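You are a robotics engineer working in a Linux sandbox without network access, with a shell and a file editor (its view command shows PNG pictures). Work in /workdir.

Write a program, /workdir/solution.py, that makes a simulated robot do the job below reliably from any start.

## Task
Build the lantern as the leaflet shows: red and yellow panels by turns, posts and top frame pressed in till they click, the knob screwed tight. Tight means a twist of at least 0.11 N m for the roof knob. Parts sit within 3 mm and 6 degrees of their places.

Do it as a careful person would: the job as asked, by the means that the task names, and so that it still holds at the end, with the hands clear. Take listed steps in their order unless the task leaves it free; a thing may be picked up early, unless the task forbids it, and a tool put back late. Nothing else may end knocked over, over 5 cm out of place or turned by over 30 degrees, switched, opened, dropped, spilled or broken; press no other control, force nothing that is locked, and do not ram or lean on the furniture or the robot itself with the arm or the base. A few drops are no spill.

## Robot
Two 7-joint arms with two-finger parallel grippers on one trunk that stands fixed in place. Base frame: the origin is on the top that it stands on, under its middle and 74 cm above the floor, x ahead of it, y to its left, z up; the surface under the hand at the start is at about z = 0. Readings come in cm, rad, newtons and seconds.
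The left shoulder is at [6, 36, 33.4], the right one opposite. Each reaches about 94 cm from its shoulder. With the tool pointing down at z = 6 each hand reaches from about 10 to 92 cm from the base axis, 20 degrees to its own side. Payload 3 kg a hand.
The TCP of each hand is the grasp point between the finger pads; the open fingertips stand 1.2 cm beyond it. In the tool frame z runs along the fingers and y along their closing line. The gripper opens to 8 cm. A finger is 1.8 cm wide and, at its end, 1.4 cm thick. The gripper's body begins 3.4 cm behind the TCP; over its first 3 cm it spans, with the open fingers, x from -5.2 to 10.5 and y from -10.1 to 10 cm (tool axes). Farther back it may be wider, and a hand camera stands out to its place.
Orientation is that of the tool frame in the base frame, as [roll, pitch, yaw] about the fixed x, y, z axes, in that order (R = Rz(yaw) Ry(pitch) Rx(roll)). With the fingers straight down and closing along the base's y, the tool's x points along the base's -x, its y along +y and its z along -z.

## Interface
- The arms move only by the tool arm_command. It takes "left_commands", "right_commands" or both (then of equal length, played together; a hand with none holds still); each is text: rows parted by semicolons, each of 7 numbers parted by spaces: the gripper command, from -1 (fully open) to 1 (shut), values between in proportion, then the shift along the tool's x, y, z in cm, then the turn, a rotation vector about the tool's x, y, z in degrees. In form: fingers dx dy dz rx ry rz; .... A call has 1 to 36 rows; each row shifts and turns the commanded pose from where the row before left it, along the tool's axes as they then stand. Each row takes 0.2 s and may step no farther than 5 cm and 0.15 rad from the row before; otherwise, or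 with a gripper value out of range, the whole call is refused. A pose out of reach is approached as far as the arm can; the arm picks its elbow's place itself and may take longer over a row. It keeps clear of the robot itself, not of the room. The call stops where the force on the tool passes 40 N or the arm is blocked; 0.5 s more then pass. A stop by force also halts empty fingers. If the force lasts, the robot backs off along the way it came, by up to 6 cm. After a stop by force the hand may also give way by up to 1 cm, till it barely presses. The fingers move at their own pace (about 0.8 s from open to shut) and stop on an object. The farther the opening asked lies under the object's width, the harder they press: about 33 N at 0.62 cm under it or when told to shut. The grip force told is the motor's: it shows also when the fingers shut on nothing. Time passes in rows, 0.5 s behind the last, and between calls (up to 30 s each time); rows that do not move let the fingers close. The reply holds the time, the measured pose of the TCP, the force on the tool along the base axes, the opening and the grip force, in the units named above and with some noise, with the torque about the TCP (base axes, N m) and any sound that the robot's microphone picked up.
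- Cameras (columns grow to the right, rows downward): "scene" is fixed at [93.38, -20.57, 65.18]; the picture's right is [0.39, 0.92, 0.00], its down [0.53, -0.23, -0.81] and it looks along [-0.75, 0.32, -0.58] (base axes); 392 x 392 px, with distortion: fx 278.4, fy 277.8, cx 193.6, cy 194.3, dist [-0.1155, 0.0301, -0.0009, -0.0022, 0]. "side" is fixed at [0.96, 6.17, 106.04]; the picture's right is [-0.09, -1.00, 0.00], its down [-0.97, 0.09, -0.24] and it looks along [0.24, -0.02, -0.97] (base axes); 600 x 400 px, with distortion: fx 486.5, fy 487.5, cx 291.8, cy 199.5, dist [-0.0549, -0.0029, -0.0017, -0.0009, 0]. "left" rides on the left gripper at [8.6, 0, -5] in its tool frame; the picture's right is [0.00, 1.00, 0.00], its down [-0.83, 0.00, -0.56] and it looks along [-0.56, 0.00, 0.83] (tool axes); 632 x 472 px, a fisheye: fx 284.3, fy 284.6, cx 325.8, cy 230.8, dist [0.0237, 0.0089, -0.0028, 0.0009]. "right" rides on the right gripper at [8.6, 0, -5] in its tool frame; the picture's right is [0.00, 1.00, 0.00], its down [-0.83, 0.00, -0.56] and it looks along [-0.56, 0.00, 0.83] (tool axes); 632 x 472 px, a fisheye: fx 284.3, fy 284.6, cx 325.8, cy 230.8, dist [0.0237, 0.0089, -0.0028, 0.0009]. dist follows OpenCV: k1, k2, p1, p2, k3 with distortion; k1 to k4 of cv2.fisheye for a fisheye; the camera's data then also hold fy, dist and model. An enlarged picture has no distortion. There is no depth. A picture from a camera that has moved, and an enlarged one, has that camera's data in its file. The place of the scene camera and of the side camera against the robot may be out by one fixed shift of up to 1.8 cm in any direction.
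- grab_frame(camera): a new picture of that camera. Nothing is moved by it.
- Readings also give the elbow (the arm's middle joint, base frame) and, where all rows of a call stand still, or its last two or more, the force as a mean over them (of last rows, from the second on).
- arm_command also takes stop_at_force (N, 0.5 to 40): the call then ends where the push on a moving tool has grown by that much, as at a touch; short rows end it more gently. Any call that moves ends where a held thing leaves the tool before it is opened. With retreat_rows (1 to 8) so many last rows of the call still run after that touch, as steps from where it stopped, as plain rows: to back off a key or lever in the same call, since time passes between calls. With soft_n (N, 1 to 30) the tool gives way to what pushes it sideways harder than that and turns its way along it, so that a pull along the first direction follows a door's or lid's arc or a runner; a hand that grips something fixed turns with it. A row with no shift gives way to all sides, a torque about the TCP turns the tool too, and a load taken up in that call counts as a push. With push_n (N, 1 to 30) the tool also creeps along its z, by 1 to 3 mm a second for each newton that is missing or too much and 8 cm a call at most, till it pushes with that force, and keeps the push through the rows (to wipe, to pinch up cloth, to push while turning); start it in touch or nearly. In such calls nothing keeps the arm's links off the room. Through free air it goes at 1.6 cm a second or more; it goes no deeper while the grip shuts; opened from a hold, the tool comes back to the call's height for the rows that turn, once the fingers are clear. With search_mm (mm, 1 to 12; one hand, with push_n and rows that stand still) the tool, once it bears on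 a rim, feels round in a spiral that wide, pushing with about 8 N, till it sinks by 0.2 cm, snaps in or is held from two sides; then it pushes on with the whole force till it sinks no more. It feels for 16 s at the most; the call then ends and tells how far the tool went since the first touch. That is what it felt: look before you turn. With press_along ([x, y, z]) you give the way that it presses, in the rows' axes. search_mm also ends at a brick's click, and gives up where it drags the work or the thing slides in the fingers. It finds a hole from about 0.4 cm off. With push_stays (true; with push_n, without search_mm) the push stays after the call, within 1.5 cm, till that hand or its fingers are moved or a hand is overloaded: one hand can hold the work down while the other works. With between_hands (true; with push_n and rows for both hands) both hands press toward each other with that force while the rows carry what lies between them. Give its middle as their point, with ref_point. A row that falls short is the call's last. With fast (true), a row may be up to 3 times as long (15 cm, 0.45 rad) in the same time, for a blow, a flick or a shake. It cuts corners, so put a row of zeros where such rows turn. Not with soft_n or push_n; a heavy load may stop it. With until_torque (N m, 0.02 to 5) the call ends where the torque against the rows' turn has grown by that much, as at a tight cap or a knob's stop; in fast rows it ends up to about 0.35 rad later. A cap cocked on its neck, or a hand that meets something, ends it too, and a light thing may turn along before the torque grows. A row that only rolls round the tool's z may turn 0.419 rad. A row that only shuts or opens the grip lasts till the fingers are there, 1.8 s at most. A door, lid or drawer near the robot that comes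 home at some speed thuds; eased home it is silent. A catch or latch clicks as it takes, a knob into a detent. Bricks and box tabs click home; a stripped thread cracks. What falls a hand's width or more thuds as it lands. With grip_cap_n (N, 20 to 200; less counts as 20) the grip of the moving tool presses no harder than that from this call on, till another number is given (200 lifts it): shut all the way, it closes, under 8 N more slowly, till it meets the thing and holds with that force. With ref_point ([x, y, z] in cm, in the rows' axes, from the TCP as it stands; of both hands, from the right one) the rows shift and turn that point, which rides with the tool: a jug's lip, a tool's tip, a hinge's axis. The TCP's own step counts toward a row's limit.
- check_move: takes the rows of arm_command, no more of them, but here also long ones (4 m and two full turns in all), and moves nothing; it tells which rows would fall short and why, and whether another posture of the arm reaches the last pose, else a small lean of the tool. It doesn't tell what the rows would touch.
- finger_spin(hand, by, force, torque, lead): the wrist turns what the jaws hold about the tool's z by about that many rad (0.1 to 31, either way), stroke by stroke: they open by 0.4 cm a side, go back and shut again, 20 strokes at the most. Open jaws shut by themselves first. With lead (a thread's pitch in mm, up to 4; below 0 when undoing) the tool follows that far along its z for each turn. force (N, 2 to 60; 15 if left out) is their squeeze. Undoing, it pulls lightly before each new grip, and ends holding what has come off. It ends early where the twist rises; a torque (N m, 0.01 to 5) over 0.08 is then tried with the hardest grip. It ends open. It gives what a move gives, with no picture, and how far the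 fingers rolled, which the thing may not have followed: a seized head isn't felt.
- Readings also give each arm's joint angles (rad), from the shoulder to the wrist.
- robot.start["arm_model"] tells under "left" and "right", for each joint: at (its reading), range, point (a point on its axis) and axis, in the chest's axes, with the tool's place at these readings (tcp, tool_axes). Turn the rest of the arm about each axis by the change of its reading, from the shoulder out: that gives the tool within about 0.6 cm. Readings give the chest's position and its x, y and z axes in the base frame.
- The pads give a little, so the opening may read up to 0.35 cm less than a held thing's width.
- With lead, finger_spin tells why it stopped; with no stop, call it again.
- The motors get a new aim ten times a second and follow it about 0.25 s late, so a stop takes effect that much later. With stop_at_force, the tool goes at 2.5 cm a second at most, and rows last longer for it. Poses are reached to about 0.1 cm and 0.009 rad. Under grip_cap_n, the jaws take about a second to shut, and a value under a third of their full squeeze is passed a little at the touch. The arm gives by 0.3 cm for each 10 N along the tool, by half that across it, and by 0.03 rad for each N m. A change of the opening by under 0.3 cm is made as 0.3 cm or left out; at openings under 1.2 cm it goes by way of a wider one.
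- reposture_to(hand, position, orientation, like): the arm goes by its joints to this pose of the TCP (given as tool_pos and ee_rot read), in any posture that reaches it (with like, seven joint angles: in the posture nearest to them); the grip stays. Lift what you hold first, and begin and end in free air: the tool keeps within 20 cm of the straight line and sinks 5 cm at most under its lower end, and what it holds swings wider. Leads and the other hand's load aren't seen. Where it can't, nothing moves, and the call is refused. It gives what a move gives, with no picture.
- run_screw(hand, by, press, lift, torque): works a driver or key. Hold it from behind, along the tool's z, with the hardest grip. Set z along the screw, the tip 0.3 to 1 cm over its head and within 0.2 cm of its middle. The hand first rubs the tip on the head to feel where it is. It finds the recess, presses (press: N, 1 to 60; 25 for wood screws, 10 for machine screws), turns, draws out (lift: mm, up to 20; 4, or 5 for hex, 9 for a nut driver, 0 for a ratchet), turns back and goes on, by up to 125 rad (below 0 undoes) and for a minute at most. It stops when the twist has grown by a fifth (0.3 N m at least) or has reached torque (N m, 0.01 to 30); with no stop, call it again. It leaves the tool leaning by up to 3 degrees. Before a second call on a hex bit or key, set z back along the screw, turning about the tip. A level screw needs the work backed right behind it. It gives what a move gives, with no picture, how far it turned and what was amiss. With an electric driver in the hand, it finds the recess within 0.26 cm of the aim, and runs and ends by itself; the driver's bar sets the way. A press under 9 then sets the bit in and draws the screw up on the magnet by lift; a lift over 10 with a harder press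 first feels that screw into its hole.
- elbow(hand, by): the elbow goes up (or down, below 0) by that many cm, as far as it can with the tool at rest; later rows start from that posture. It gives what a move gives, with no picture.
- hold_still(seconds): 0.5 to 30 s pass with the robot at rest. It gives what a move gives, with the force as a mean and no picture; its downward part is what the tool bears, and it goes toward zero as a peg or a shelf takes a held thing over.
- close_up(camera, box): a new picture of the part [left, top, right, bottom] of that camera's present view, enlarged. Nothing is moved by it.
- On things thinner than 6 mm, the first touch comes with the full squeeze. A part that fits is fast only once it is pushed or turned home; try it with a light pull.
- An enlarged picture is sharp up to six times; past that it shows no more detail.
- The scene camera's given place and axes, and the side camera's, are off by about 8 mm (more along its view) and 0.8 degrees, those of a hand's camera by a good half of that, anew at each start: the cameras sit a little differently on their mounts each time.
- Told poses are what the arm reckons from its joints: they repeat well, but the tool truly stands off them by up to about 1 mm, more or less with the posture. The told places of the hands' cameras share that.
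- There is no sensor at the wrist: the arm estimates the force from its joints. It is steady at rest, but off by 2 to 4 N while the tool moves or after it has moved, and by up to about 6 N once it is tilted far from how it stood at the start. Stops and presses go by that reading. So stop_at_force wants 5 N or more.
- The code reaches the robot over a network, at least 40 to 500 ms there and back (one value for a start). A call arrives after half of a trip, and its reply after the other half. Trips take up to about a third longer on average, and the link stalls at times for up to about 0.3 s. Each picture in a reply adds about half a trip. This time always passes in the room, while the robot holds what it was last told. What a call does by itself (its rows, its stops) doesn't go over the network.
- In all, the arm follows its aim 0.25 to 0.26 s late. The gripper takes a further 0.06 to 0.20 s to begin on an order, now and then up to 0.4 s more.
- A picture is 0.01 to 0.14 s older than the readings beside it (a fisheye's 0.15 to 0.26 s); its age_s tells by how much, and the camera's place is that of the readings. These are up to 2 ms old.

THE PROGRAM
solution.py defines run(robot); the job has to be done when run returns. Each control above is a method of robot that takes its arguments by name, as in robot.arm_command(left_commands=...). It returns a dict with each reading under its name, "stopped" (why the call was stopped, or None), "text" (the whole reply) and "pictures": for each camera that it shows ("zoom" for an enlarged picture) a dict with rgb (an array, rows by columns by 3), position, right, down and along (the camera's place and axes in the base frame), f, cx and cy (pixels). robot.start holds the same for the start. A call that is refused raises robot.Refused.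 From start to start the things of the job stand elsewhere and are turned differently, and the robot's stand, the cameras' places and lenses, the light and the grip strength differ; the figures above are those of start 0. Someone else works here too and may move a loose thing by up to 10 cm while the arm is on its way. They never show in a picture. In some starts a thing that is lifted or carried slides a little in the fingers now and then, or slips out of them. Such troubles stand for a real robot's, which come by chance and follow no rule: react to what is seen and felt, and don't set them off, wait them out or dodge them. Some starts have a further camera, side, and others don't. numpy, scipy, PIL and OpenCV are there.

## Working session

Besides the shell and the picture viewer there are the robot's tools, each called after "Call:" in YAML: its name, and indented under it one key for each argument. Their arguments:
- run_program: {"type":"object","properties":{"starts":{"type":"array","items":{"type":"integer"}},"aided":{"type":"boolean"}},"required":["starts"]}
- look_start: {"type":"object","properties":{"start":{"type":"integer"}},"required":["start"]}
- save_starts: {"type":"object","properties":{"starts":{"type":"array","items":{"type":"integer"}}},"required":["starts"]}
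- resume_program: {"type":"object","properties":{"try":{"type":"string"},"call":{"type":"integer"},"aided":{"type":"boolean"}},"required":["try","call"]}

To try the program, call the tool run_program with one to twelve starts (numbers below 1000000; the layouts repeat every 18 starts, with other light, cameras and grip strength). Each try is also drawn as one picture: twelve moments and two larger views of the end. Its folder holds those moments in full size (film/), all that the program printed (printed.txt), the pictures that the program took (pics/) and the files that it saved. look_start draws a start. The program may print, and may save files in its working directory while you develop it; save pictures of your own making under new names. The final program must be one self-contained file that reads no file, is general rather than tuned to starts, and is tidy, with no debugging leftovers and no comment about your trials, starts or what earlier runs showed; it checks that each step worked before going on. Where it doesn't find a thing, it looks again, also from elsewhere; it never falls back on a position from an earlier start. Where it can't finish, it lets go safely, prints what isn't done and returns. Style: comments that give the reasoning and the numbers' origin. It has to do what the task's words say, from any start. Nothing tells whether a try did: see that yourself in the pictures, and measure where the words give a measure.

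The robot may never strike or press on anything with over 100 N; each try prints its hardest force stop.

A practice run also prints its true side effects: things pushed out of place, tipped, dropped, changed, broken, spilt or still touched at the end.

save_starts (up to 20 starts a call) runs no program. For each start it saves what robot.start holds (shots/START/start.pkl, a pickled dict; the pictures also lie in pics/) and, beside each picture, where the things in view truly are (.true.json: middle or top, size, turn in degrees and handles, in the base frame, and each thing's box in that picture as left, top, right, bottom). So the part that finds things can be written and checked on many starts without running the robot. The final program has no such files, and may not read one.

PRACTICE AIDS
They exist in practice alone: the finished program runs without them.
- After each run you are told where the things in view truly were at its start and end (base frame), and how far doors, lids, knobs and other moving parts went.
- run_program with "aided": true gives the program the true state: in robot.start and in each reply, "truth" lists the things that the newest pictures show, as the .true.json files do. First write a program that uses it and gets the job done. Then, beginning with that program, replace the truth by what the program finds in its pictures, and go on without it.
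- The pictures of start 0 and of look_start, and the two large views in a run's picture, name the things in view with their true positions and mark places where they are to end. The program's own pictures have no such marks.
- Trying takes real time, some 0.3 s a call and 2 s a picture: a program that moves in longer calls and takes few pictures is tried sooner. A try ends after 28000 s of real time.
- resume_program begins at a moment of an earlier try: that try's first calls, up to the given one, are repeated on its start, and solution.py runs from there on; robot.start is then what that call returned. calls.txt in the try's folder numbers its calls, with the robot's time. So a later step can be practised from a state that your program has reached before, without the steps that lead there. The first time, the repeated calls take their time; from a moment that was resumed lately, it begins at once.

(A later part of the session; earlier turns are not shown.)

```bash
cd /workdir && wc -l src/* && ls dev && cat dev/build.py && cat dev/ed.py
```

```text
    37 src/0_dev.txt
   121 src/1_geometry.py
   257 src/2_vision.py
   284 src/3_kinds.py
   321 src/4_finding.py
   287 src/5_arm.py
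   408 src/6_planner.py
   582 src/7_job.py
  2297 total
all.py
build.py
cal.pkl
collect.py
cp.py
ed.py
exlib.py
exlib2.py
geo.py
harness.txt
kin.py
lg.py
lg.sh
m1.py
m2.py
m3.py
m4.py
m5.py
m6.py
m7.py
m8.py
m9.py
mont.py
mount0r.npy
mount16l.npy
mount16r.npy
probe1.txt
rf.py
stops.pkl
t1.py
t10.py
t2.py
t3.py
t4.py
t5.py
t6.py
t7.py
t8.py
t9.py
truth.pkl
truth.py
v1.py
v2.py
v3.py
worlds.pkl
import glob,sys,pickle,re
# build.py [final | resume RUN CALL | extra.py]
a=sys.argv[1:]; dev=a[:1]!=['final']
parts=[open(f).read() for f in sorted(glob.glob('/workdir/src/*.py'))]
if dev: parts.insert(1,open('/workdir/src/0_dev.txt').read())
s='\n'.join(p.strip('\n')+'\n\n' for p in parts).rstrip('\n')+'\n'
if not dev: s=''.join(l for l in s.splitlines(True) if '#DEV' not in l)
if a[:1]==['resume']:
    d=glob.glob('/workdir/runs/'+a[1]+'*')[0]; cp=pickle.load(open(f'{d}/cp{int(a[2]):04d}.pkl','rb'))
    pic=pickle.load(open('/workdir/shots/0/start.pkl','rb'))
    s+='''
_CP = %r
def _restore(robot):
    K = {k.name: k for k in (TRAY, LEAFLET, BASE, HOLDER, CANDLE, POST, RED, YELLOW, FRAME, ROOF, KNOB)}
    start = dict(_CP["readings"]); start.update(robot.start); start["pictures"] = {h: robot.grab_frame(camera=h)["pictures"][h] for h in ("left", "right")}
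    class R:
        def __getattr__(s, n): return start if n == "start" else getattr(robot, n)
    b = Builder(R()); t = b.table; b.link.count = _CP["count"] + 2; b.link.pictures = 2
    K["lantern"] = Lantern(tuple((K[n], np.array(p)) for n, p in _CP["parts"]))
    for n, p, known, sd in _CP["things"]:
        t.things.append(Thing(K[n], np.array(p), known)); t.things[-1].set_down = sd
    t.lantern = t.of(K["lantern"])[0]; t.stands = {K[n]: list(np.array(v)) for n, v in _CP["stands"].items()}; t.stands[YELLOW] = t.stands[RED]
    b.planner.busy = set()
    for arm, (m, c, f, busy) in zip(b.arms, _CP["arms"]):
        arm.mount, arm.table, arm.fingers = np.array(m), np.array(c), f
        if busy: b.planner.busy.add(arm)
    return b
def run(robot):
    b = _restore(robot); left = %d
    try:
        for kind, seats in STEPS:
            for _ in range(b.missing().count(kind.name)):
                if left: b.install(kind, seats); left -= 1
    except Unfinished as r: print("Stopped", r)
    b.finish()
'''%(cp,int(a[3]) if len(a)>3 and a[3].isdigit() else 99)
if a and a[-1].endswith('.py'): s+=open(a[-1]).read()
open('/workdir/solution.py','w').write(s); compile(s,'solution.py','exec'); print(len(s.splitlines()),'lines')
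import re
def sub(path, old, new, count=1):
    s = open(path).read()
    assert s.count(old) >= 1, (path, old[:60])
    assert count != 1 or s.count(old) == 1, (path, old[:60], s.count(old))
    open(path, "w").write(s.replace(old, new))
def between(path, start, end, new):
    s = open(path).read()
    i = s.index(start); j = s.index(end, i) if end else len(s)
    open(path, "w").write(s[:i] + new + s[j:])
V, K, F, A, P, J = ["src/%s.py" % n for n in ("2_vision", "3_kinds", "4_finding", "5_arm", "6_planner", "7_job")]
```

```bash
cd /workdir && cat src/1_geometry* src/2_vision* 
```

```text
"""Builds the hexagonal lantern in the leaflet's order.

    holder, candle, six posts, three red panels, three yellow panels, top frame, roof, knob

Every part goes through the same cycle: find it, measure it from close by, choose an arm and a grip
that suit both the pick and the place, measure it again in the fingers, lower it by feel and check
that it sits. A part that no single grip can bring home is first set down where a better grip is
possible. All seeing is done with the two hand cameras, which are calibrated on the lantern's base.

Lengths are in cm, angles in degrees unless said otherwise, and poses are 4 x 4 matrices.
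"""
import heapq
import itertools
from collections import namedtuple

import cv2
import numpy as np
from scipy.optimize import least_squares
from scipy.spatial.distance import cdist
from scipy.spatial.transform import Rotation

RANDOM = np.random.default_rng(0)
UP = np.array([0.0, 0.0, 1.0])
inverse = np.linalg.inv


# ------------------------------------------------------------------------------------------------
# Poses
# ------------------------------------------------------------------------------------------------

def shift(x=0.0, y=0.0, z=0.0):
    pose = np.eye(4)
    pose[:3, 3] = x, y, z
    return pose


def turn(axis, degrees):
    """A turn about the axis "x", "y" or "z"."""
    i, j = {"x": (1, 2), "y": (2, 0), "z": (0, 1)}[axis]
    cos, sin = np.cos(np.radians(degrees)), np.sin(np.radians(degrees))
    pose = np.eye(4)
    pose[i, i], pose[i, j], pose[j, i], pose[j, j] = cos, -sin, sin, cos
    return pose


def apply(pose, points):
    """Points carried by one pose, or by each of a stack of poses."""
    return points @ np.swapaxes(pose[..., :3, :3], -1, -2) + pose[..., None, :3, 3]


def nudged(pose, step):
    """The pose shifted by step[:3] and turned about its own origin by step[3:] (rad), both in the
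    outer frame's axes. A stack of steps gives a stack of poses."""
    step = np.asarray(step, float)
    out = np.broadcast_to(pose, step.shape[:-1] + (4, 4)).copy()
    out[..., :3, :3] = Rotation.from_rotvec(step[..., 3:]).as_matrix() @ pose[:3, :3]
    out[..., :3, 3] += step[..., :3]
    return out


def step_between(start, end):
    """The step with which `nudged` turns one pose into the other."""
    rotation = Rotation.from_matrix(end[:3, :3] @ start[:3, :3].T)
    return np.r_[end[:3, 3] - start[:3, 3], rotation.as_rotvec()]


def subdivided(poses, distance, degrees):
    """The poses with so many put in between that no step is longer than the limits."""
    out = [poses[0]]
    for start, end in zip(poses, poses[1:]):
        step = step_between(start, end)
        count = 1 + int(max(length(step[:3]) / distance, np.degrees(length(step[3:])) / degrees))
        out += list(nudged(start, np.outer(np.arange(1, count + 1) / count, step)))
    return np.array(out)


def spread(across, up, tilt, yaw):
    """Standard deviations of a step: horizontal and vertical in cm, tilt and yaw in degrees."""
    return np.r_[across, across, up, np.radians([tilt, tilt, yaw])]


def length(vectors):
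    return np.linalg.norm(vectors, axis=-1)


def unit(vectors):
    return vectors / (length(vectors)[..., None] + 1e-12)


def angle_between(a, b):
    return np.degrees(np.arccos(np.clip(unit(a) @ unit(b), -1, 1)))


def heading(vector):
    return np.degrees(np.arctan2(vector[1], vector[0]))


def wrapped(degrees, period=360):
    return (degrees + period / 2) % period - period / 2


def circle(radius, height, count, phase=0.0):
    angles = np.radians(phase + np.arange(count) * 360 / count)
    return np.c_[radius * np.cos(angles), radius * np.sin(angles), np.full(count, float(height))]


def lattice(xs, ys, zs):
    return np.array(list(itertools.product(xs, ys, zs)), float)


def balls(points, radius):
    """Spheres as rows of x, y, z, radius. Obstacles and things that block a view are made of them."""
    return np.c_[points, np.full(len(points), radius)]


def moved_balls(pose, spheres):
    return np.c_[apply(pose, spheres[:, :3]), spheres[:, 3]]


NO_BALLS = np.zeros((0, 4))


# ------------------------------------------------------------------------------------------------
# Pictures, and fitting a part's edges to them
# ------------------------------------------------------------------------------------------------

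class View:
    """One picture of a hand camera, whole (fisheye) or enlarged (pinhole)."""

    def __init__(self, picture, mount):
        self.picture = picture
        # The blur takes out the grain; the offset keeps colour ratios sane in black places.
        self.rgb = cv2.GaussianBlur(picture["rgb"].astype(np.float32), (0, 0), 1.0) + 4
        axes = np.array([picture["right"], picture["down"], picture["along"]]).T
        self.told = shift(*picture["position"])
        self.told[:3, :3] = Rotation.from_matrix(axes).as_matrix()
        self.blockers = NO_BALLS        # parts of the robot that stand in the picture
        self.palm = np.zeros(3)         # the normal of the plane through the eye behind which the palm hides all
        self.remount(mount)

    def remount(self, mount):
        """`mount` is the step from the told to the true camera pose, in the camera's own axes."""
        self.pose = self.told @ nudged(np.eye(4), mount)
        self.eye = self.pose[:3, 3]

    def pixels(self, local):
        """Where points given in the camera's frame show in the picture."""
        p = self.picture
        if p.get("model") == "fisheye":
            off_axis = np.hypot(local[..., 0], local[..., 1]) + 1e-9
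            theta = np.arctan2(off_axis, local[..., 2])
            scale = theta * np.polyval([*p["dist"][::-1], 1], theta ** 2) / off_axis
        else:
            scale = 1 / np.maximum(local[..., 2], 1e-3)
        return np.stack([p["cx"] + p["f"] * local[..., 0] * scale,
                         p["cy"] + p.get("fy", p["f"]) * local[..., 1] * scale], -1)

    def project(self, points):
        return self.pixels((points - self.eye) @ self.pose[:3, :3])

    def inside(self, pixels, border=4):
        size = np.array(self.rgb.shape[1::-1])
        return np.all((pixels > border) & (pixels < size - border), axis=-1)

    def sees(self, points, spheres):
        """Which points are hidden neither by the robot nor by the spheres."""
        return ((points - self.eye) @ self.palm >= 0) & ~hidden(self.eye, points, np.vstack([spheres, self.blockers]))

    def usable(self, pixels):
        """Leaves out a whole picture's black corners and the palm, which fills it from row 410 on."""
        if self.picture.get("model") != "fisheye":
            return self.inside(pixels)
        centre = self.picture["cx"], self.picture["cy"]
        return self.inside(pixels) & (length(pixels - centre) < 300) & (pixels[..., 1] < 410)


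def sample(image, pixels):
    """Interpolated values at a 2-D array of pixels. OpenCV takes at most 32767 rows at a time."""
    return np.concatenate([cv2.remap(image, part, None, cv2.INTER_LINEAR, borderMode=cv2.BORDER_REPLICATE)
                           for part in np.array_split(pixels.astype(np.float32), 1 + len(pixels) // 30000)])


def hidden(eye, points, spheres):
    """Which points lie behind one of the spheres, as seen from the eye."""
    rays, centres = points - eye, spheres[:, :3] - eye
    along = unit(rays) @ centres.T
    missed_by = (centres ** 2).sum(1) - along ** 2
    in_front = (along > 0) & (along < length(rays)[:, None] - spheres[:, 3])
    return (in_front & (missed_by < spheres[:, 3] ** 2)).any(1)


# Points on a model's edges, the edge's direction there, the way across it, and the weights of
# red, green and blue whose sum rises that way.
Edges = namedtuple("Edges", "points along across contrast")

# Weights for the contrasts that occur. Each uses the colour that the inner side lacks the most.
OFF_GOLD = (-0.5, -0.5, 1.0)
OFF_RED = (-1.0, 1.0, 0.0)          # also off the red-brown wood
OFF_WARM = (-1.0, 0.0, 1.0)
OFF_DARK = (0.4, 0.4, 0.2)
OFF_DARK_RIM = (-0.3, 0.7, 0.3)
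ONTO_RED = (1.0, -1.0, 0.0)


def edges(points, along, across, contrast):
    return Edges(points, *(np.broadcast_to(np.asarray(v, float), points.shape)
                           for v in (along, across, contrast)))


def joined(parts):
    return Edges(*(np.vstack(column) for column in zip(*parts)))


def chosen(parts, keep):
    return Edges(*(column[keep] for column in parts))


def moved_edges(pose, parts):
    axes = pose[:3, :3].T
    return Edges(apply(pose, parts.points), parts.along @ axes, parts.across @ axes, parts.contrast)


def ring(radius, height, contrast, count=16):
    out = circle(1, 0, count)
    return edges(circle(radius, height, count), np.cross(UP, out), out, contrast)


def line(start, end, across, contrast, count=8):
    start, end = np.array(start, float), np.array(end, float)
    return edges(np.linspace(start, end, count), unit(end - start), across, contrast)


def sixfold(*parts):
    return joined([moved_edges(turn("z", 60 * k), part) for k in range(6) for part in parts])


def silhouette(profile, eye, contrast, hexagon=False):
    """The outline of a turned solid, or of a hexagonal one with corners on its x axis, as seen from
    the eye. The profile lists (radius, height) from the bottom up."""
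    radii, heights = np.array(profile, float).T
    if hexagon:
        parts = [sixfold(line([0.95 * r, 0.0866 * r, h], [0.55 * r, 0.7794 * r, h], UP, contrast))
                 for r, h in profile]
    else:
        parts = [ring(r, h, contrast, int(np.clip(24 * r, 12, 60))) for r, h in profile if r > 0.1]
        for (r0, h0), (r1, h1) in zip(profile, profile[1:]):
            # A cone's two outline generators are where a plane through the eye touches it.
            cosine = (r0 + (r1 - r0) * (eye[2] - h0) / (h1 - h0)) / (length(eye[:2]) + 1e-9)
            for side in (-1, 1) if abs(cosine) < 1 and h1 - h0 > 0.2 else ():
                around = heading(eye) + side * np.degrees(np.arccos(cosine))
                low, high = circle(r0, h0, 1, around)[0], circle(r1, h1, 1, around)[0]
                parts.append(line(0.9 * low + 0.1 * high, 0.1 * low + 0.9 * high, UP, contrast,
                                  int(np.clip(3 * (h1 - h0), 3, 24))))
    points, along, _, weights = joined(parts)
    sight = unit(points - eye)
    across = unit(np.cross(along, sight))
    depths = np.sinh(np.linspace(-6, 6, 161)) * 0.05      # dense near the edge, out to 10 cm

    def strikes(side):
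        ray = (points + side * across)[:, None] + sight[:, None] * depths[:, None]
        radius = length(ray[..., :2])
        if hexagon:
            radius = (ray @ circle(1 / 0.866, 0, 6, 30).T).max(-1)
        return (radius < np.interp(ray[..., 2], heights, radii, left=-1, right=-1)).any(1)

    # A candidate is on the outline if a ray just to one side strikes the solid and the other misses.
    ahead, behind = strikes(0.03), strikes(-0.03)
    return chosen(Edges(points, along, across * np.where(ahead, -1, 1)[:, None], weights), ahead != behind)


# step: the fitted parameters; doubt: their standard deviations; share: the part of the visible
# model edges that the pictures confirm; count: how many edge points do so.
Fit = namedtuple("Fit", "step doubt share count")

EDGE_MIN = 0.06         # the least relative colour change that counts as an edge; grain gives 0.02
EDGE_NOISE = 3.0        # px; well above the scatter, as model errors are shared by many points


def edge_responses(view, pixels, normals, contrast, reach, signed):
    """How strongly each edge shows at offsets of -reach ... reach px along its normal."""
    offsets = np.arange(-reach - 1.5, reach + 1.51, 0.5)
    track = pixels[:, None] + offsets[:, None] * normals[:, None]
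    beside = (normals[:, ::-1] * [-1, 1])[:, None]
    colours = sum(sample(view.rgb, track + k * beside) for k in (-2, 0, 2))
    # Dividing by the local mean makes the response independent of the light, while a step in it
    # stays symmetric, so that its middle is the edge.
    mean = cv2.blur(colours, (25, 1), borderType=cv2.BORDER_REPLICATE)[:, 3:-3]
    change = ((colours[:, 6:] - colours[:, :-6]) / mean * contrast[:, None]).sum(2)
    return change if signed else np.abs(change)


def best_basin(votes, slopes):
    """The parameters, in sigmas, that put the most edge points on their votes. A population narrows
    in from coarse to fine; half of its steps slide a single edge far while the others stay put."""
    count, rows, centre = slopes.shape[1], np.arange(len(votes)), votes.shape[1] // 2
    slides = unit(slopes @ inverse(np.eye(count) + slopes.T @ slopes))
    elite = np.zeros((1, count))
    for scatter in 1.3 * 0.6 ** np.arange(12):
        slack = 2 * int(max(1.0, 0.3 * scatter * np.median(length(slopes)))) + 1
        widened = cv2.blur(cv2.dilate(votes, np.ones((1, slack))), (slack, 1))
        steps = np.vstack([scatter * RANDOM.normal(size=(600, count)),
                           1.3 * RANDOM.normal(size=(600, 1)) * RANDOM.choice(slides, 600)])
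        tries = np.vstack([elite, RANDOM.choice(elite, len(steps)) + steps])
        columns = np.clip(np.rint(2 * tries @ slopes.T).astype(int) + centre, 0, 2 * centre)
        elite = tries[np.argsort(0.004 * (tries ** 2).sum(1) - widened[rows, columns].mean(1))[:20]]
    return elite[0]


def fit_edges(kind, views, placing, sigma, spheres=NO_BALLS):
    """Fits the parameters of `placing(step, view)`, the kind's pose in the view's camera frame.

    `sigma` tells how far each parameter may be off. A random search over that range finds the
    basin, so that no edge is taken for its neighbour; Gauss-Newton rounds then finish."""
    count = len(sigma)

    def measure(scaled, reach):
        """Per edge point: its responses, and how far (px) one sigma of each parameter moves it."""
        responses, slopes = [], []
        for view in views:
            local = placing(scaled * sigma, view)
            model = kind.outline(inverse(local)[:3, 3])
            seen = view.inside(view.pixels(apply(local, model.points)))
            seen &= view.sees(apply(view.pose @ local, model.points), spheres)
            if not seen.any():
                continue
            points, along, across, contrast = chosen(model, seen)
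            pixels, ahead, outside = (view.pixels(apply(local, points + 0.01 * d))
                                      for d in (0, along, across))
            normals = unit((ahead - pixels)[:, ::-1] * [1, -1])
            normals *= np.sign(((outside - pixels) * normals).sum(1))[:, None]
            probes = np.array([placing((scaled + 0.01 * e) * sigma, view) for e in np.eye(count)])
            slopes.append(((view.pixels(apply(probes, points)) - pixels) * normals).sum(2).T / 0.01)
            responses.append(edge_responses(view, pixels, normals, contrast, reach, kind.signed))
        return (np.vstack(responses), np.vstack(slopes)) if slopes else (None, None)

    scaled, reach = np.zeros(count), 90
    failure = Fit(scaled, sigma, 0.0, 0)
    responses, slopes = measure(scaled, reach)
    if responses is None:
        return failure
    scaled = best_basin(np.clip(responses / (4 * EDGE_MIN) - 0.2, 0, 1).astype(np.float32), slopes)
    for reach in (8, 5, 4, 3):
        responses, slopes = measure(scaled, reach)
        if responses is None:
            return failure
        offsets = np.arange(-reach, reach + 0.1, 0.5)
        peak = 1 + np.argmax((responses * np.exp(-0.5 * (offsets / reach) ** 2))[:, 1:-1], 1)
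        before, top, after = (responses[np.arange(len(peak)), peak + k] for k in (-1, 0, 1))
        found = offsets[peak] + 0.5 * np.clip((before - after) / (2 * (before - 2 * top + after) - 1e-9), -1, 1)
        change = np.zeros(count)
        for _ in range(6):
            error = found - slopes @ change
            weight = (top > EDGE_MIN) / (1 + (error / (0.25 * reach)) ** 2) / EDGE_NOISE ** 2
            normal = slopes.T @ (weight[:, None] * slopes) + np.eye(count)
            change = np.linalg.solve(normal, slopes.T @ (weight * found) - scaled)
        scaled = scaled + change
    good = (top > EDGE_MIN) & (np.abs(error) < 1.5)
    return Fit(scaled * sigma, np.sqrt(np.diag(inverse(normal))) * sigma, good.mean(), int(good.sum()))


def fit_pose(kind, pose, views, sigma, spheres=NO_BALLS, frame=None):
    """The kind's pose near the given one that fits the views best, and the fit itself.

    `sigma` holds for the frame, by default a level one at the part's foot and turned with it. An
    arm's true place is off by up to 0.1 cm with its posture, so each further view may shift by that."""
    if frame is None:
        frame = shift(*pose[:3, 3]) @ turn("z", heading(pose[:3, 0]))
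    within = inverse(frame) @ pose

    def stepped(step):
        return frame @ nudged(np.eye(4), step[:6]) @ within

    def placing(step, view):
        shifts = np.r_[0, 0, 0, step[6:]].reshape(-1, 3)
        return inverse(view.pose) @ shift(*shifts[views.index(view)]) @ stepped(step)

    fit = fit_edges(kind, views, placing, np.r_[sigma, np.full(3 * len(views) - 3, 0.1)], spheres)
    return stepped(fit.step), fit
```

```bash
cd /workdir && cat src/3_kinds.py
```

```text
# ------------------------------------------------------------------------------------------------
# The things on the table. All sizes were measured in enlarged pictures. Each thing's frame has its
# origin in the middle of its foot, z up, and x through a corner or along the width.
# ------------------------------------------------------------------------------------------------

def band(radius, low, high, eye, contrast):
    """The two borders of a painted band round a cylinder, on the side that faces the eye."""
    facing = circle(1, 0, 24) @ unit(eye * [1, 1, 0]) > 0.4
    return joined([chosen(ring(radius, height, contrast, 24)._replace(across=np.tile(way * UP, (24, 1))), facing)
                   for height, way in ((low, -1), (high, 1))])


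def discs(radii, height, size):
    """Rings of spheres that fill a flat round body."""
    return np.vstack([balls(circle(r, height, max(1, int(4.5 * r / size))), size) for r in radii])


def column(radius, low, high):
    return balls(lattice([0], [0], np.linspace(low, high, 2 + int((high - low) / radius))), radius)


def rectangle(half_x, half_y, height, count):
    run = np.linspace(-1, 1, count)
    return np.vstack([lattice(run * half_x, [-half_y, half_y], [height]),
                      lattice([-half_x, half_x], run * half_y, [height])])


def lying(axis_height, slope=0.0):
    """The rest pose of a round part on its side, its foot's middle at the given height."""
    return shift(0, 0, axis_height) @ turn("y", 90 + slope)


def upside_down(height):
    return shift(0, 0, height) @ turn("y", 180)


STANDING = np.eye(4)
ALL_ROUND = tuple(range(0, 360, 15))

# A place to take a part: a frame on it with y along the closing line, the part's width there, the
# turns of that frame about the part's axis that are as good, and how much the grip is disliked.
Grip = namedtuple("Grip", "frame width spins cost")

# How a part goes home: how far it sinks from the first touch, the height above its seat from which
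# it is aimed, the push (N), and whether it clicks.
Fitting = namedtuple("Fitting", "depth hover force clicks")


def grips(heights, width, spins=ALL_ROUND, cost=0.0):
    """The first height is the deepest and safest; the others keep the hand farther from what is below."""
    return [Grip(shift(0, 0, height), width, spins, cost + 2 * (height - heights[0])) for height in heights]


class Kind:
    """marks: (colour, +1 or -1, points) where a colour should or should not show.
    colours: all that it shows, so that no other thing is found in it.
    rests: the poses in which it can lie on a flat top. period: its symmetry about z (0: round).
    twins: turns that leave its colours where they are, so that only its edges tell them apart."""
    colours = ("red", "brown", "gold", "amber", "straw")
    rests, twins = (STANDING,), ()
    period = 0
    signed = True       # whether its edges have a known bright side

    @property
    def middle(self):
        return self.spheres[:, :3].mean(0)

    @property
    def small(self):
        """Small parts may land in any of several ways."""
        return len(self.rests) > 1

    def outline(self, eye):
        """The edges that show from the eye, all in the kind's own frame."""
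        raise NotImplementedError

    def facing(self, poses, eyes):
        """How well it shows from the eye: 1, or down to 0 for a flat thing that is seen edge-on."""
        return 1.0


class Tray(Kind):
    name, period = "tray", 180
    half, floor = (14.0, 14.25), 0.6
    marks = [("blue", 1, np.vstack([rectangle(13.5, 13.75, 0.9, 7), rectangle(11.5, 11.75, 0.6, 4)])),
             ("blue", -1, rectangle(14.7, 14.95, 0.9, 7))]
    spheres = balls(rectangle(13.8, 14.05, 1.15, 41), 0.4)


class Leaflet(Kind):
    """The board leans back at 57 degrees. Its frame lies under its top edge, x toward its back."""
    name, period = "leaflet", 360
    board = shift(-17.2) @ turn("y", -57)
    marks = [("pale", 1, apply(board, np.vstack([lattice([0.8, 30.7], np.linspace(-20, 20, 7), [0]),
                                                 lattice(np.linspace(3, 28, 5), [-20.3, 20.3], [0])]))),
             ("pale", -1, apply(board, np.vstack([lattice([-1.2], np.linspace(-20, 20, 9), [0]),
                                                  lattice([1, 4, 7], [-23, 23], [0])])))]
    spheres = balls(np.vstack([apply(board, lattice(np.linspace(1, 30.5, 15), np.linspace(-20, 20, 19), [-0.8])),
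                               lattice(np.arange(-15, 2, 2.2), np.linspace(-20, 20, 19), [-1.0])]), 1.5)


class Base(Kind):
    name, period, colours = "base", 60, ("brown", "amber")
    top = 2.4
    marks = [("brown", 1, np.vstack([circle(3.8, 2.4, 6), circle(7.2, 2.2, 6), circle(6.2, 2.2, 6, 30)])),
             ("brown", -1, np.vstack([circle(9.6, 0.6, 6), circle(8.4, 0.6, 6, 30)])),
             ("blue", -1, circle(3.2, 2.4, 6, 30))]
    spheres = discs([3.5, 5.4, 7.0], 1.2, 1.15)
    # The dark insides of the holes and slots begin below the 0.15 cm chamfers.
    openings = sixfold(moved_edges(shift(6), ring(0.41, 2.25, OFF_DARK, 12)),
                       *(moved_edges(turn("z", 30), line([5.196 + 0.18 * side, -1.9, 2.25],
                                                         [5.196 + 0.18 * side, 1.9, 2.25],
                                                         [side, 0, 0], OFF_DARK, 7)) for side in (-1, 1)))

    def outline(self, eye):
        return joined([self.openings, silhouette([(8.5, 0), (8.5, 1.1), (7.85, 1.11), (7.85, 2.3)], eye, OFF_WARM,
                                                 hexagon=True)])


class Holder(Kind):
    name, rests, twins = "candle holder", (STANDING, lying(2.25)), (upside_down(2.8),)
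    marks = [("gold", 1, np.vstack([circle(1.9, 2.5, 8), circle(1.9, 0.3, 8)])),
             ("gold", -1, np.vstack([circle(3.4, 1.4, 10)]))]
    spheres = np.vstack([discs([1.55], z, 0.7) for z in (0.7, 1.4, 2.1)])
    # The fingertips have to stay above the base, so the low grips serve only to turn it over.
    grips = [Grip(shift(0, 0, height), 4.5, ALL_ROUND, cost) for height, cost in ((2.6, 0), (3.0, 2.2), (1.4, 0), (0.4, 1))]
    fitting = Fitting(1.2, 3.5, 10, False)

    def outline(self, eye):
        outside = silhouette([(2.15, 0), (2.25, 0.1), (2.25, 2.8)], eye, OFF_GOLD)
        return joined([outside, ring(1.89, 2.7, OFF_DARK, 30)]) if eye[2] > 4 else outside


class Candle(Kind):
    name, rests, signed = "candle", (STANDING, lying(1.8)), False
    # The body hardly differs from the table in colour, so the small flame has to give it away.
    marks = [("amber", 1, lattice([0], [0], [5.5, 5.9])),
             ("amber", -1, np.vstack([circle(1.4, 5.0, 8), circle(1.2, 1.0, 4)]))]
    spheres = np.vstack([discs([1.1], z, 0.7) for z in (0.7, 1.8, 3.0, 4.1)] + [column(0.45, 5.2, 6.6)])
    grips, fitting = grips([4.05, 4.6], 3.6), Fitting(2.5, 5.5, 12, False)

    def outline(self, eye):
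        return silhouette([(1.7, 0), (1.8, 0.1), (1.8, 5.0)], eye, (-0.4, 0.2, 1.2))


class Post(Kind):
    name, rests, twins = "post", (STANDING, lying(0.6)), (upside_down(12.4),)
    marks = [("red", 1, lattice([0], [0], np.linspace(2.6, 9.6, 8))),
             ("red", -1, np.vstack([circle(1.3, z, 4) for z in (3, 6, 9)])),
             ("red", -1, lattice([0], [0], [0.3, 11.9]))]
    spheres = np.vstack([column(0.6, 1.8, 10.6), column(0.4, 0.4, 1.0), column(0.3, 11.4, 11.8)])
    grips, fitting = grips([9.4, 10.0, 10.6], 1.2), Fitting(1.2, 4.2, 22, True)   # it snaps at 13 to 15 N

    def outline(self, eye):
        whole = silhouette([(0.6, 1.2), (0.6, 11.2), (0.3, 11.21), (0.3, 11.85), (0.15, 12.1)], eye, OFF_RED)
        return joined([whole._replace(contrast=np.where(whole.points[:, 2:] > 11.205, OFF_GOLD, OFF_RED)),
                       band(0.62, 1.75, 2.1, eye, ONTO_RED), band(0.62, 10.25, 10.6, eye, ONTO_RED)])


class Panel(Kind):
    period = 180
    rests, twins = (STANDING, lying(0.15) @ turn("z", 90), lying(2.2)), (upside_down(12.1),)
    spheres = balls(lattice(np.linspace(-1.85, 1.85, 6), [0], np.linspace(0.35, 10.65, 15)), 0.35)
    # Only a grip on its faces fits between the posts. It is aimed from above their tops.
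    grips = grips([8.9, 9.6, 10.3], 0.3, (0, 180)) + grips([9.6, 10.3, 11.0], 4.4, (90, 270), 2.0)
    fitting = Fitting(1.2, 15.0, 12, False)

    def __init__(self, name, colour):
        self.name = name
        self.marks = [(colour, 1, lattice([-1.4, 1.4], [0], np.linspace(2.2, 9.9, 6))),
                      (colour, -1, np.vstack([lattice([-2.6, 2.6], [0], [3, 6, 9]),
                                              lattice([-1, 1], [0], [0.6, 11.5])]))]

    def facing(self, poses, eyes):
        sight = unit(eyes - poses[..., :3, 3] - 5.5 * poses[..., :3, 2])
        return np.clip((np.abs((sight * poses[..., :3, 1]).sum(-1)) - 0.1) / 0.25, 0, 1)

    def outline(self, eye):
        if abs(eye[1]) > 1.5:
            # The painted field in its dark rim shows the same whatever stands behind the panel.
            # The rim is wider at the foot, which tells the two ends apart.
            y, onto_rim = 0.15 * np.sign(eye[1]), (-0.8, -0.2, 0.0)
            return joined([line([x, y, 1.8], [x, y, 10.4], [x, 0, 0], onto_rim, 20) for x in (-1.94, 1.94)]
                          + [line([-1.6, y, 1.45], [1.6, y, 1.45], -UP, onto_rim, 10),
                             line([-1.6, y, 10.72], [1.6, y, 10.72], UP, onto_rim, 10),
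                             line([-1.8, y * np.sign(eye[2]), 0], [1.8, y * np.sign(eye[2]), 0], -UP, OFF_DARK_RIM, 14)])
        # Held by its faces, it shows its own hand's camera only the near side of its rim.
        x = 2.2 * np.sign(eye[0])
        return joined([line([x, y, 0.3], [x, y, 10.7], [0, y, 0], OFF_DARK_RIM, 18) for y in (-0.15, 0.15)]
                      + [line([x, -0.05, 0], [x, 0.05, 0], -UP, OFF_DARK_RIM, 10)])


class Frame(Kind):
    name, period, colours = "top frame", 60, ("brown", "gold", "amber")
    marks = [("brown", 1, np.vstack([circle(6.9, 0.8, 6), circle(5.5, 0.8, 6, 30)])),
             ("brown", -1, np.vstack([circle(8.6, 0.6, 6), circle(7.6, 0.6, 6, 30)])),
             ("brown", -1, circle(3.1, 0.7, 6, 30))]
    spheres = np.vstack([balls(sixfold(*(line([r, 0, 0.6], [r * 0.58, r * 0.72, 0.6], UP, UP, 6) for r in (5.7, 6.9)),
                                       line([1.6, 0, 0.6], [4.8, 0, 0.6], UP, UP, 4)).points, 0.6),
                         column(1.1, 1.1, 2.2), column(0.3, 3.4, 6.5)])
    grips, fitting = grips([3.7], 2.2), Fitting(1.0, 3.0, 35, True)
    holes = sixfold(moved_edges(shift(6), ring(0.35, 1.2, OFF_DARK, 12)))

    def outline(self, eye):
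        return joined([self.holes, silhouette([(7.6, 0), (7.6, 1.2)], eye, OFF_WARM, hexagon=True),
                       silhouette([(0.3, 3.6), (0.3, 6.8)], eye, OFF_GOLD)])


class Roof(Kind):
    name = "roof"
    marks = [("red", 1, np.vstack([circle(7.4, 0.6, 10), circle(4.0, 1.5, 6)])),
             ("red", -1, circle(9.6, 0.3, 12)),
             ("gold", 1, circle(0.9, 4.6, 4))]
    spheres = np.vstack([discs([r], z, size) for r, z, size in
                         ((8.0, 0.3, 0.5), (7.0, 0.2, 0.6), (5.8, 0.3, 0.7), (4.4, 0.6, 0.9), (2.6, 1.0, 1.3),
                          (0.8, 2.6, 0.7), (0.8, 3.9, 0.7))])
    grips, fitting = grips([4.6], 3.0), Fitting(3.0, 7.5, 15, False)

    def outline(self, eye):
        return joined([silhouette([(8.6, 0), (8.6, 0.35)], eye, OFF_WARM), ring(0.35, 4.6, OFF_DARK, 16),
                       silhouette([(1.5, 3.2), (1.5, 4.6)], eye, (0.3, -1.0, 0.6))])      # gold on red


class Knob(Kind):
    name, rests = "knob", (STANDING, lying(1.28))
    profile = [(0.86, 0), (1.28, 0.3), (1.28, 1.6), (0.5, 2.33), (0.75, 2.75), (0.63, 3.23), (0.02, 3.8)]
    marks = [("gold", 1, np.vstack([circle(0.9, 0.5, 4), circle(0.9, 1.4, 4, 45), lattice([0], [0], [2.4, 2.8, 3.2])])),
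             ("gold", -1, np.vstack([circle(2.1, 1.0, 6), circle(1.4, 3.0, 6), lattice([0], [0], [-0.8, 4.4])]))]
    spheres = np.vstack([discs([0.68], z, 0.6) for z in (0.6, 1.3)] + [column(0.7, 2.4, 3.0)])
    # A lying knob can also be taken from foot to tip, where its sides can't be reached.
    grips = grips([1.45, 1.9], 2.55) + [Grip(shift(0, 0, 1.9) @ turn("y", -90) @ turn("z", yaw), 3.8, (0,), 3.0)
                                        for yaw in (-90, 90)]
    fitting = Fitting(0.36, 2.5, 6, False)

    def outline(self, eye):
        return silhouette(self.profile, eye, OFF_GOLD)


TRAY, LEAFLET, BASE, HOLDER, CANDLE, POST = Tray(), Leaflet(), Base(), Holder(), Candle(), Post()
RED, YELLOW = Panel("red panel", "red"), Panel("yellow panel", "straw")
FRAME, ROOF, KNOB = Frame(), Roof(), Knob()

# The parts in the leaflet's order, with their seats on the base. The knob's is where its thread starts.
HOLES = [turn("z", 60 * k) @ shift(6, 0, 1.2) for k in range(6)]
SLOTS = [turn("z", 30 + 60 * k) @ shift(5.196, 0, 1.2) @ turn("z", 90) for k in range(6)]
STEPS = [(HOLDER, [shift(0, 0, 1.2)]), (CANDLE, [shift(0, 0, 1.5)]), (POST, HOLES), (RED, SLOTS[0::2]),
         (YELLOW, SLOTS[1::2]), (FRAME, [shift(0, 0, 12.4)]), (ROOF, [shift(0, 0, 13.6)]),
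         (KNOB, [shift(0, 0, 18.84)])]


class Upper(Kind):
    """A part whose foot is hidden up to some height."""

    def __init__(self, kind, height):
        self.kind, self.height, self.name, self.signed = kind, height, kind.name, kind.signed

    def outline(self, eye):
        whole = self.kind.outline(eye)
        return chosen(whole, whole.points[:, 2] >= self.height)


class Lantern(Kind):
    """The lantern as far as it is built; its parts are (kind, seat) pairs, the base first."""
    name, period = "lantern", 60

    def __init__(self, parts=((BASE, STANDING),)):
        self.parts = parts
        self.spheres = np.vstack([moved_balls(seat, kind.spheres) for kind, seat in parts])
        # Seen from above, the highest of the wide parts hides all under it.
        top, seat = [part for part in parts if part[0] in (BASE, FRAME, ROOF)][-1]
        self.marks = [(colour, sign, apply(seat, points)) for colour, sign, points in top.marks]
        self.shown = [(top, seat)]
        if top is BASE:
            # Against the red panels, only the posts' tops stand out.
            post = Upper(POST, 9.0) if parts[-1][0] in (RED, YELLOW) else POST
            self.shown += [(post, seat) for kind, seat in parts if kind is POST]

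    def has(self, kind, seat):
        return any(other is kind and length(place[:3, 3] - seat[:3, 3]) < 1 for other, place in self.parts)

    def outline(self, eye):
        return joined([moved_edges(seat, kind.outline(apply(inverse(seat), eye[None])[0]))
                       for kind, seat in self.shown])
```

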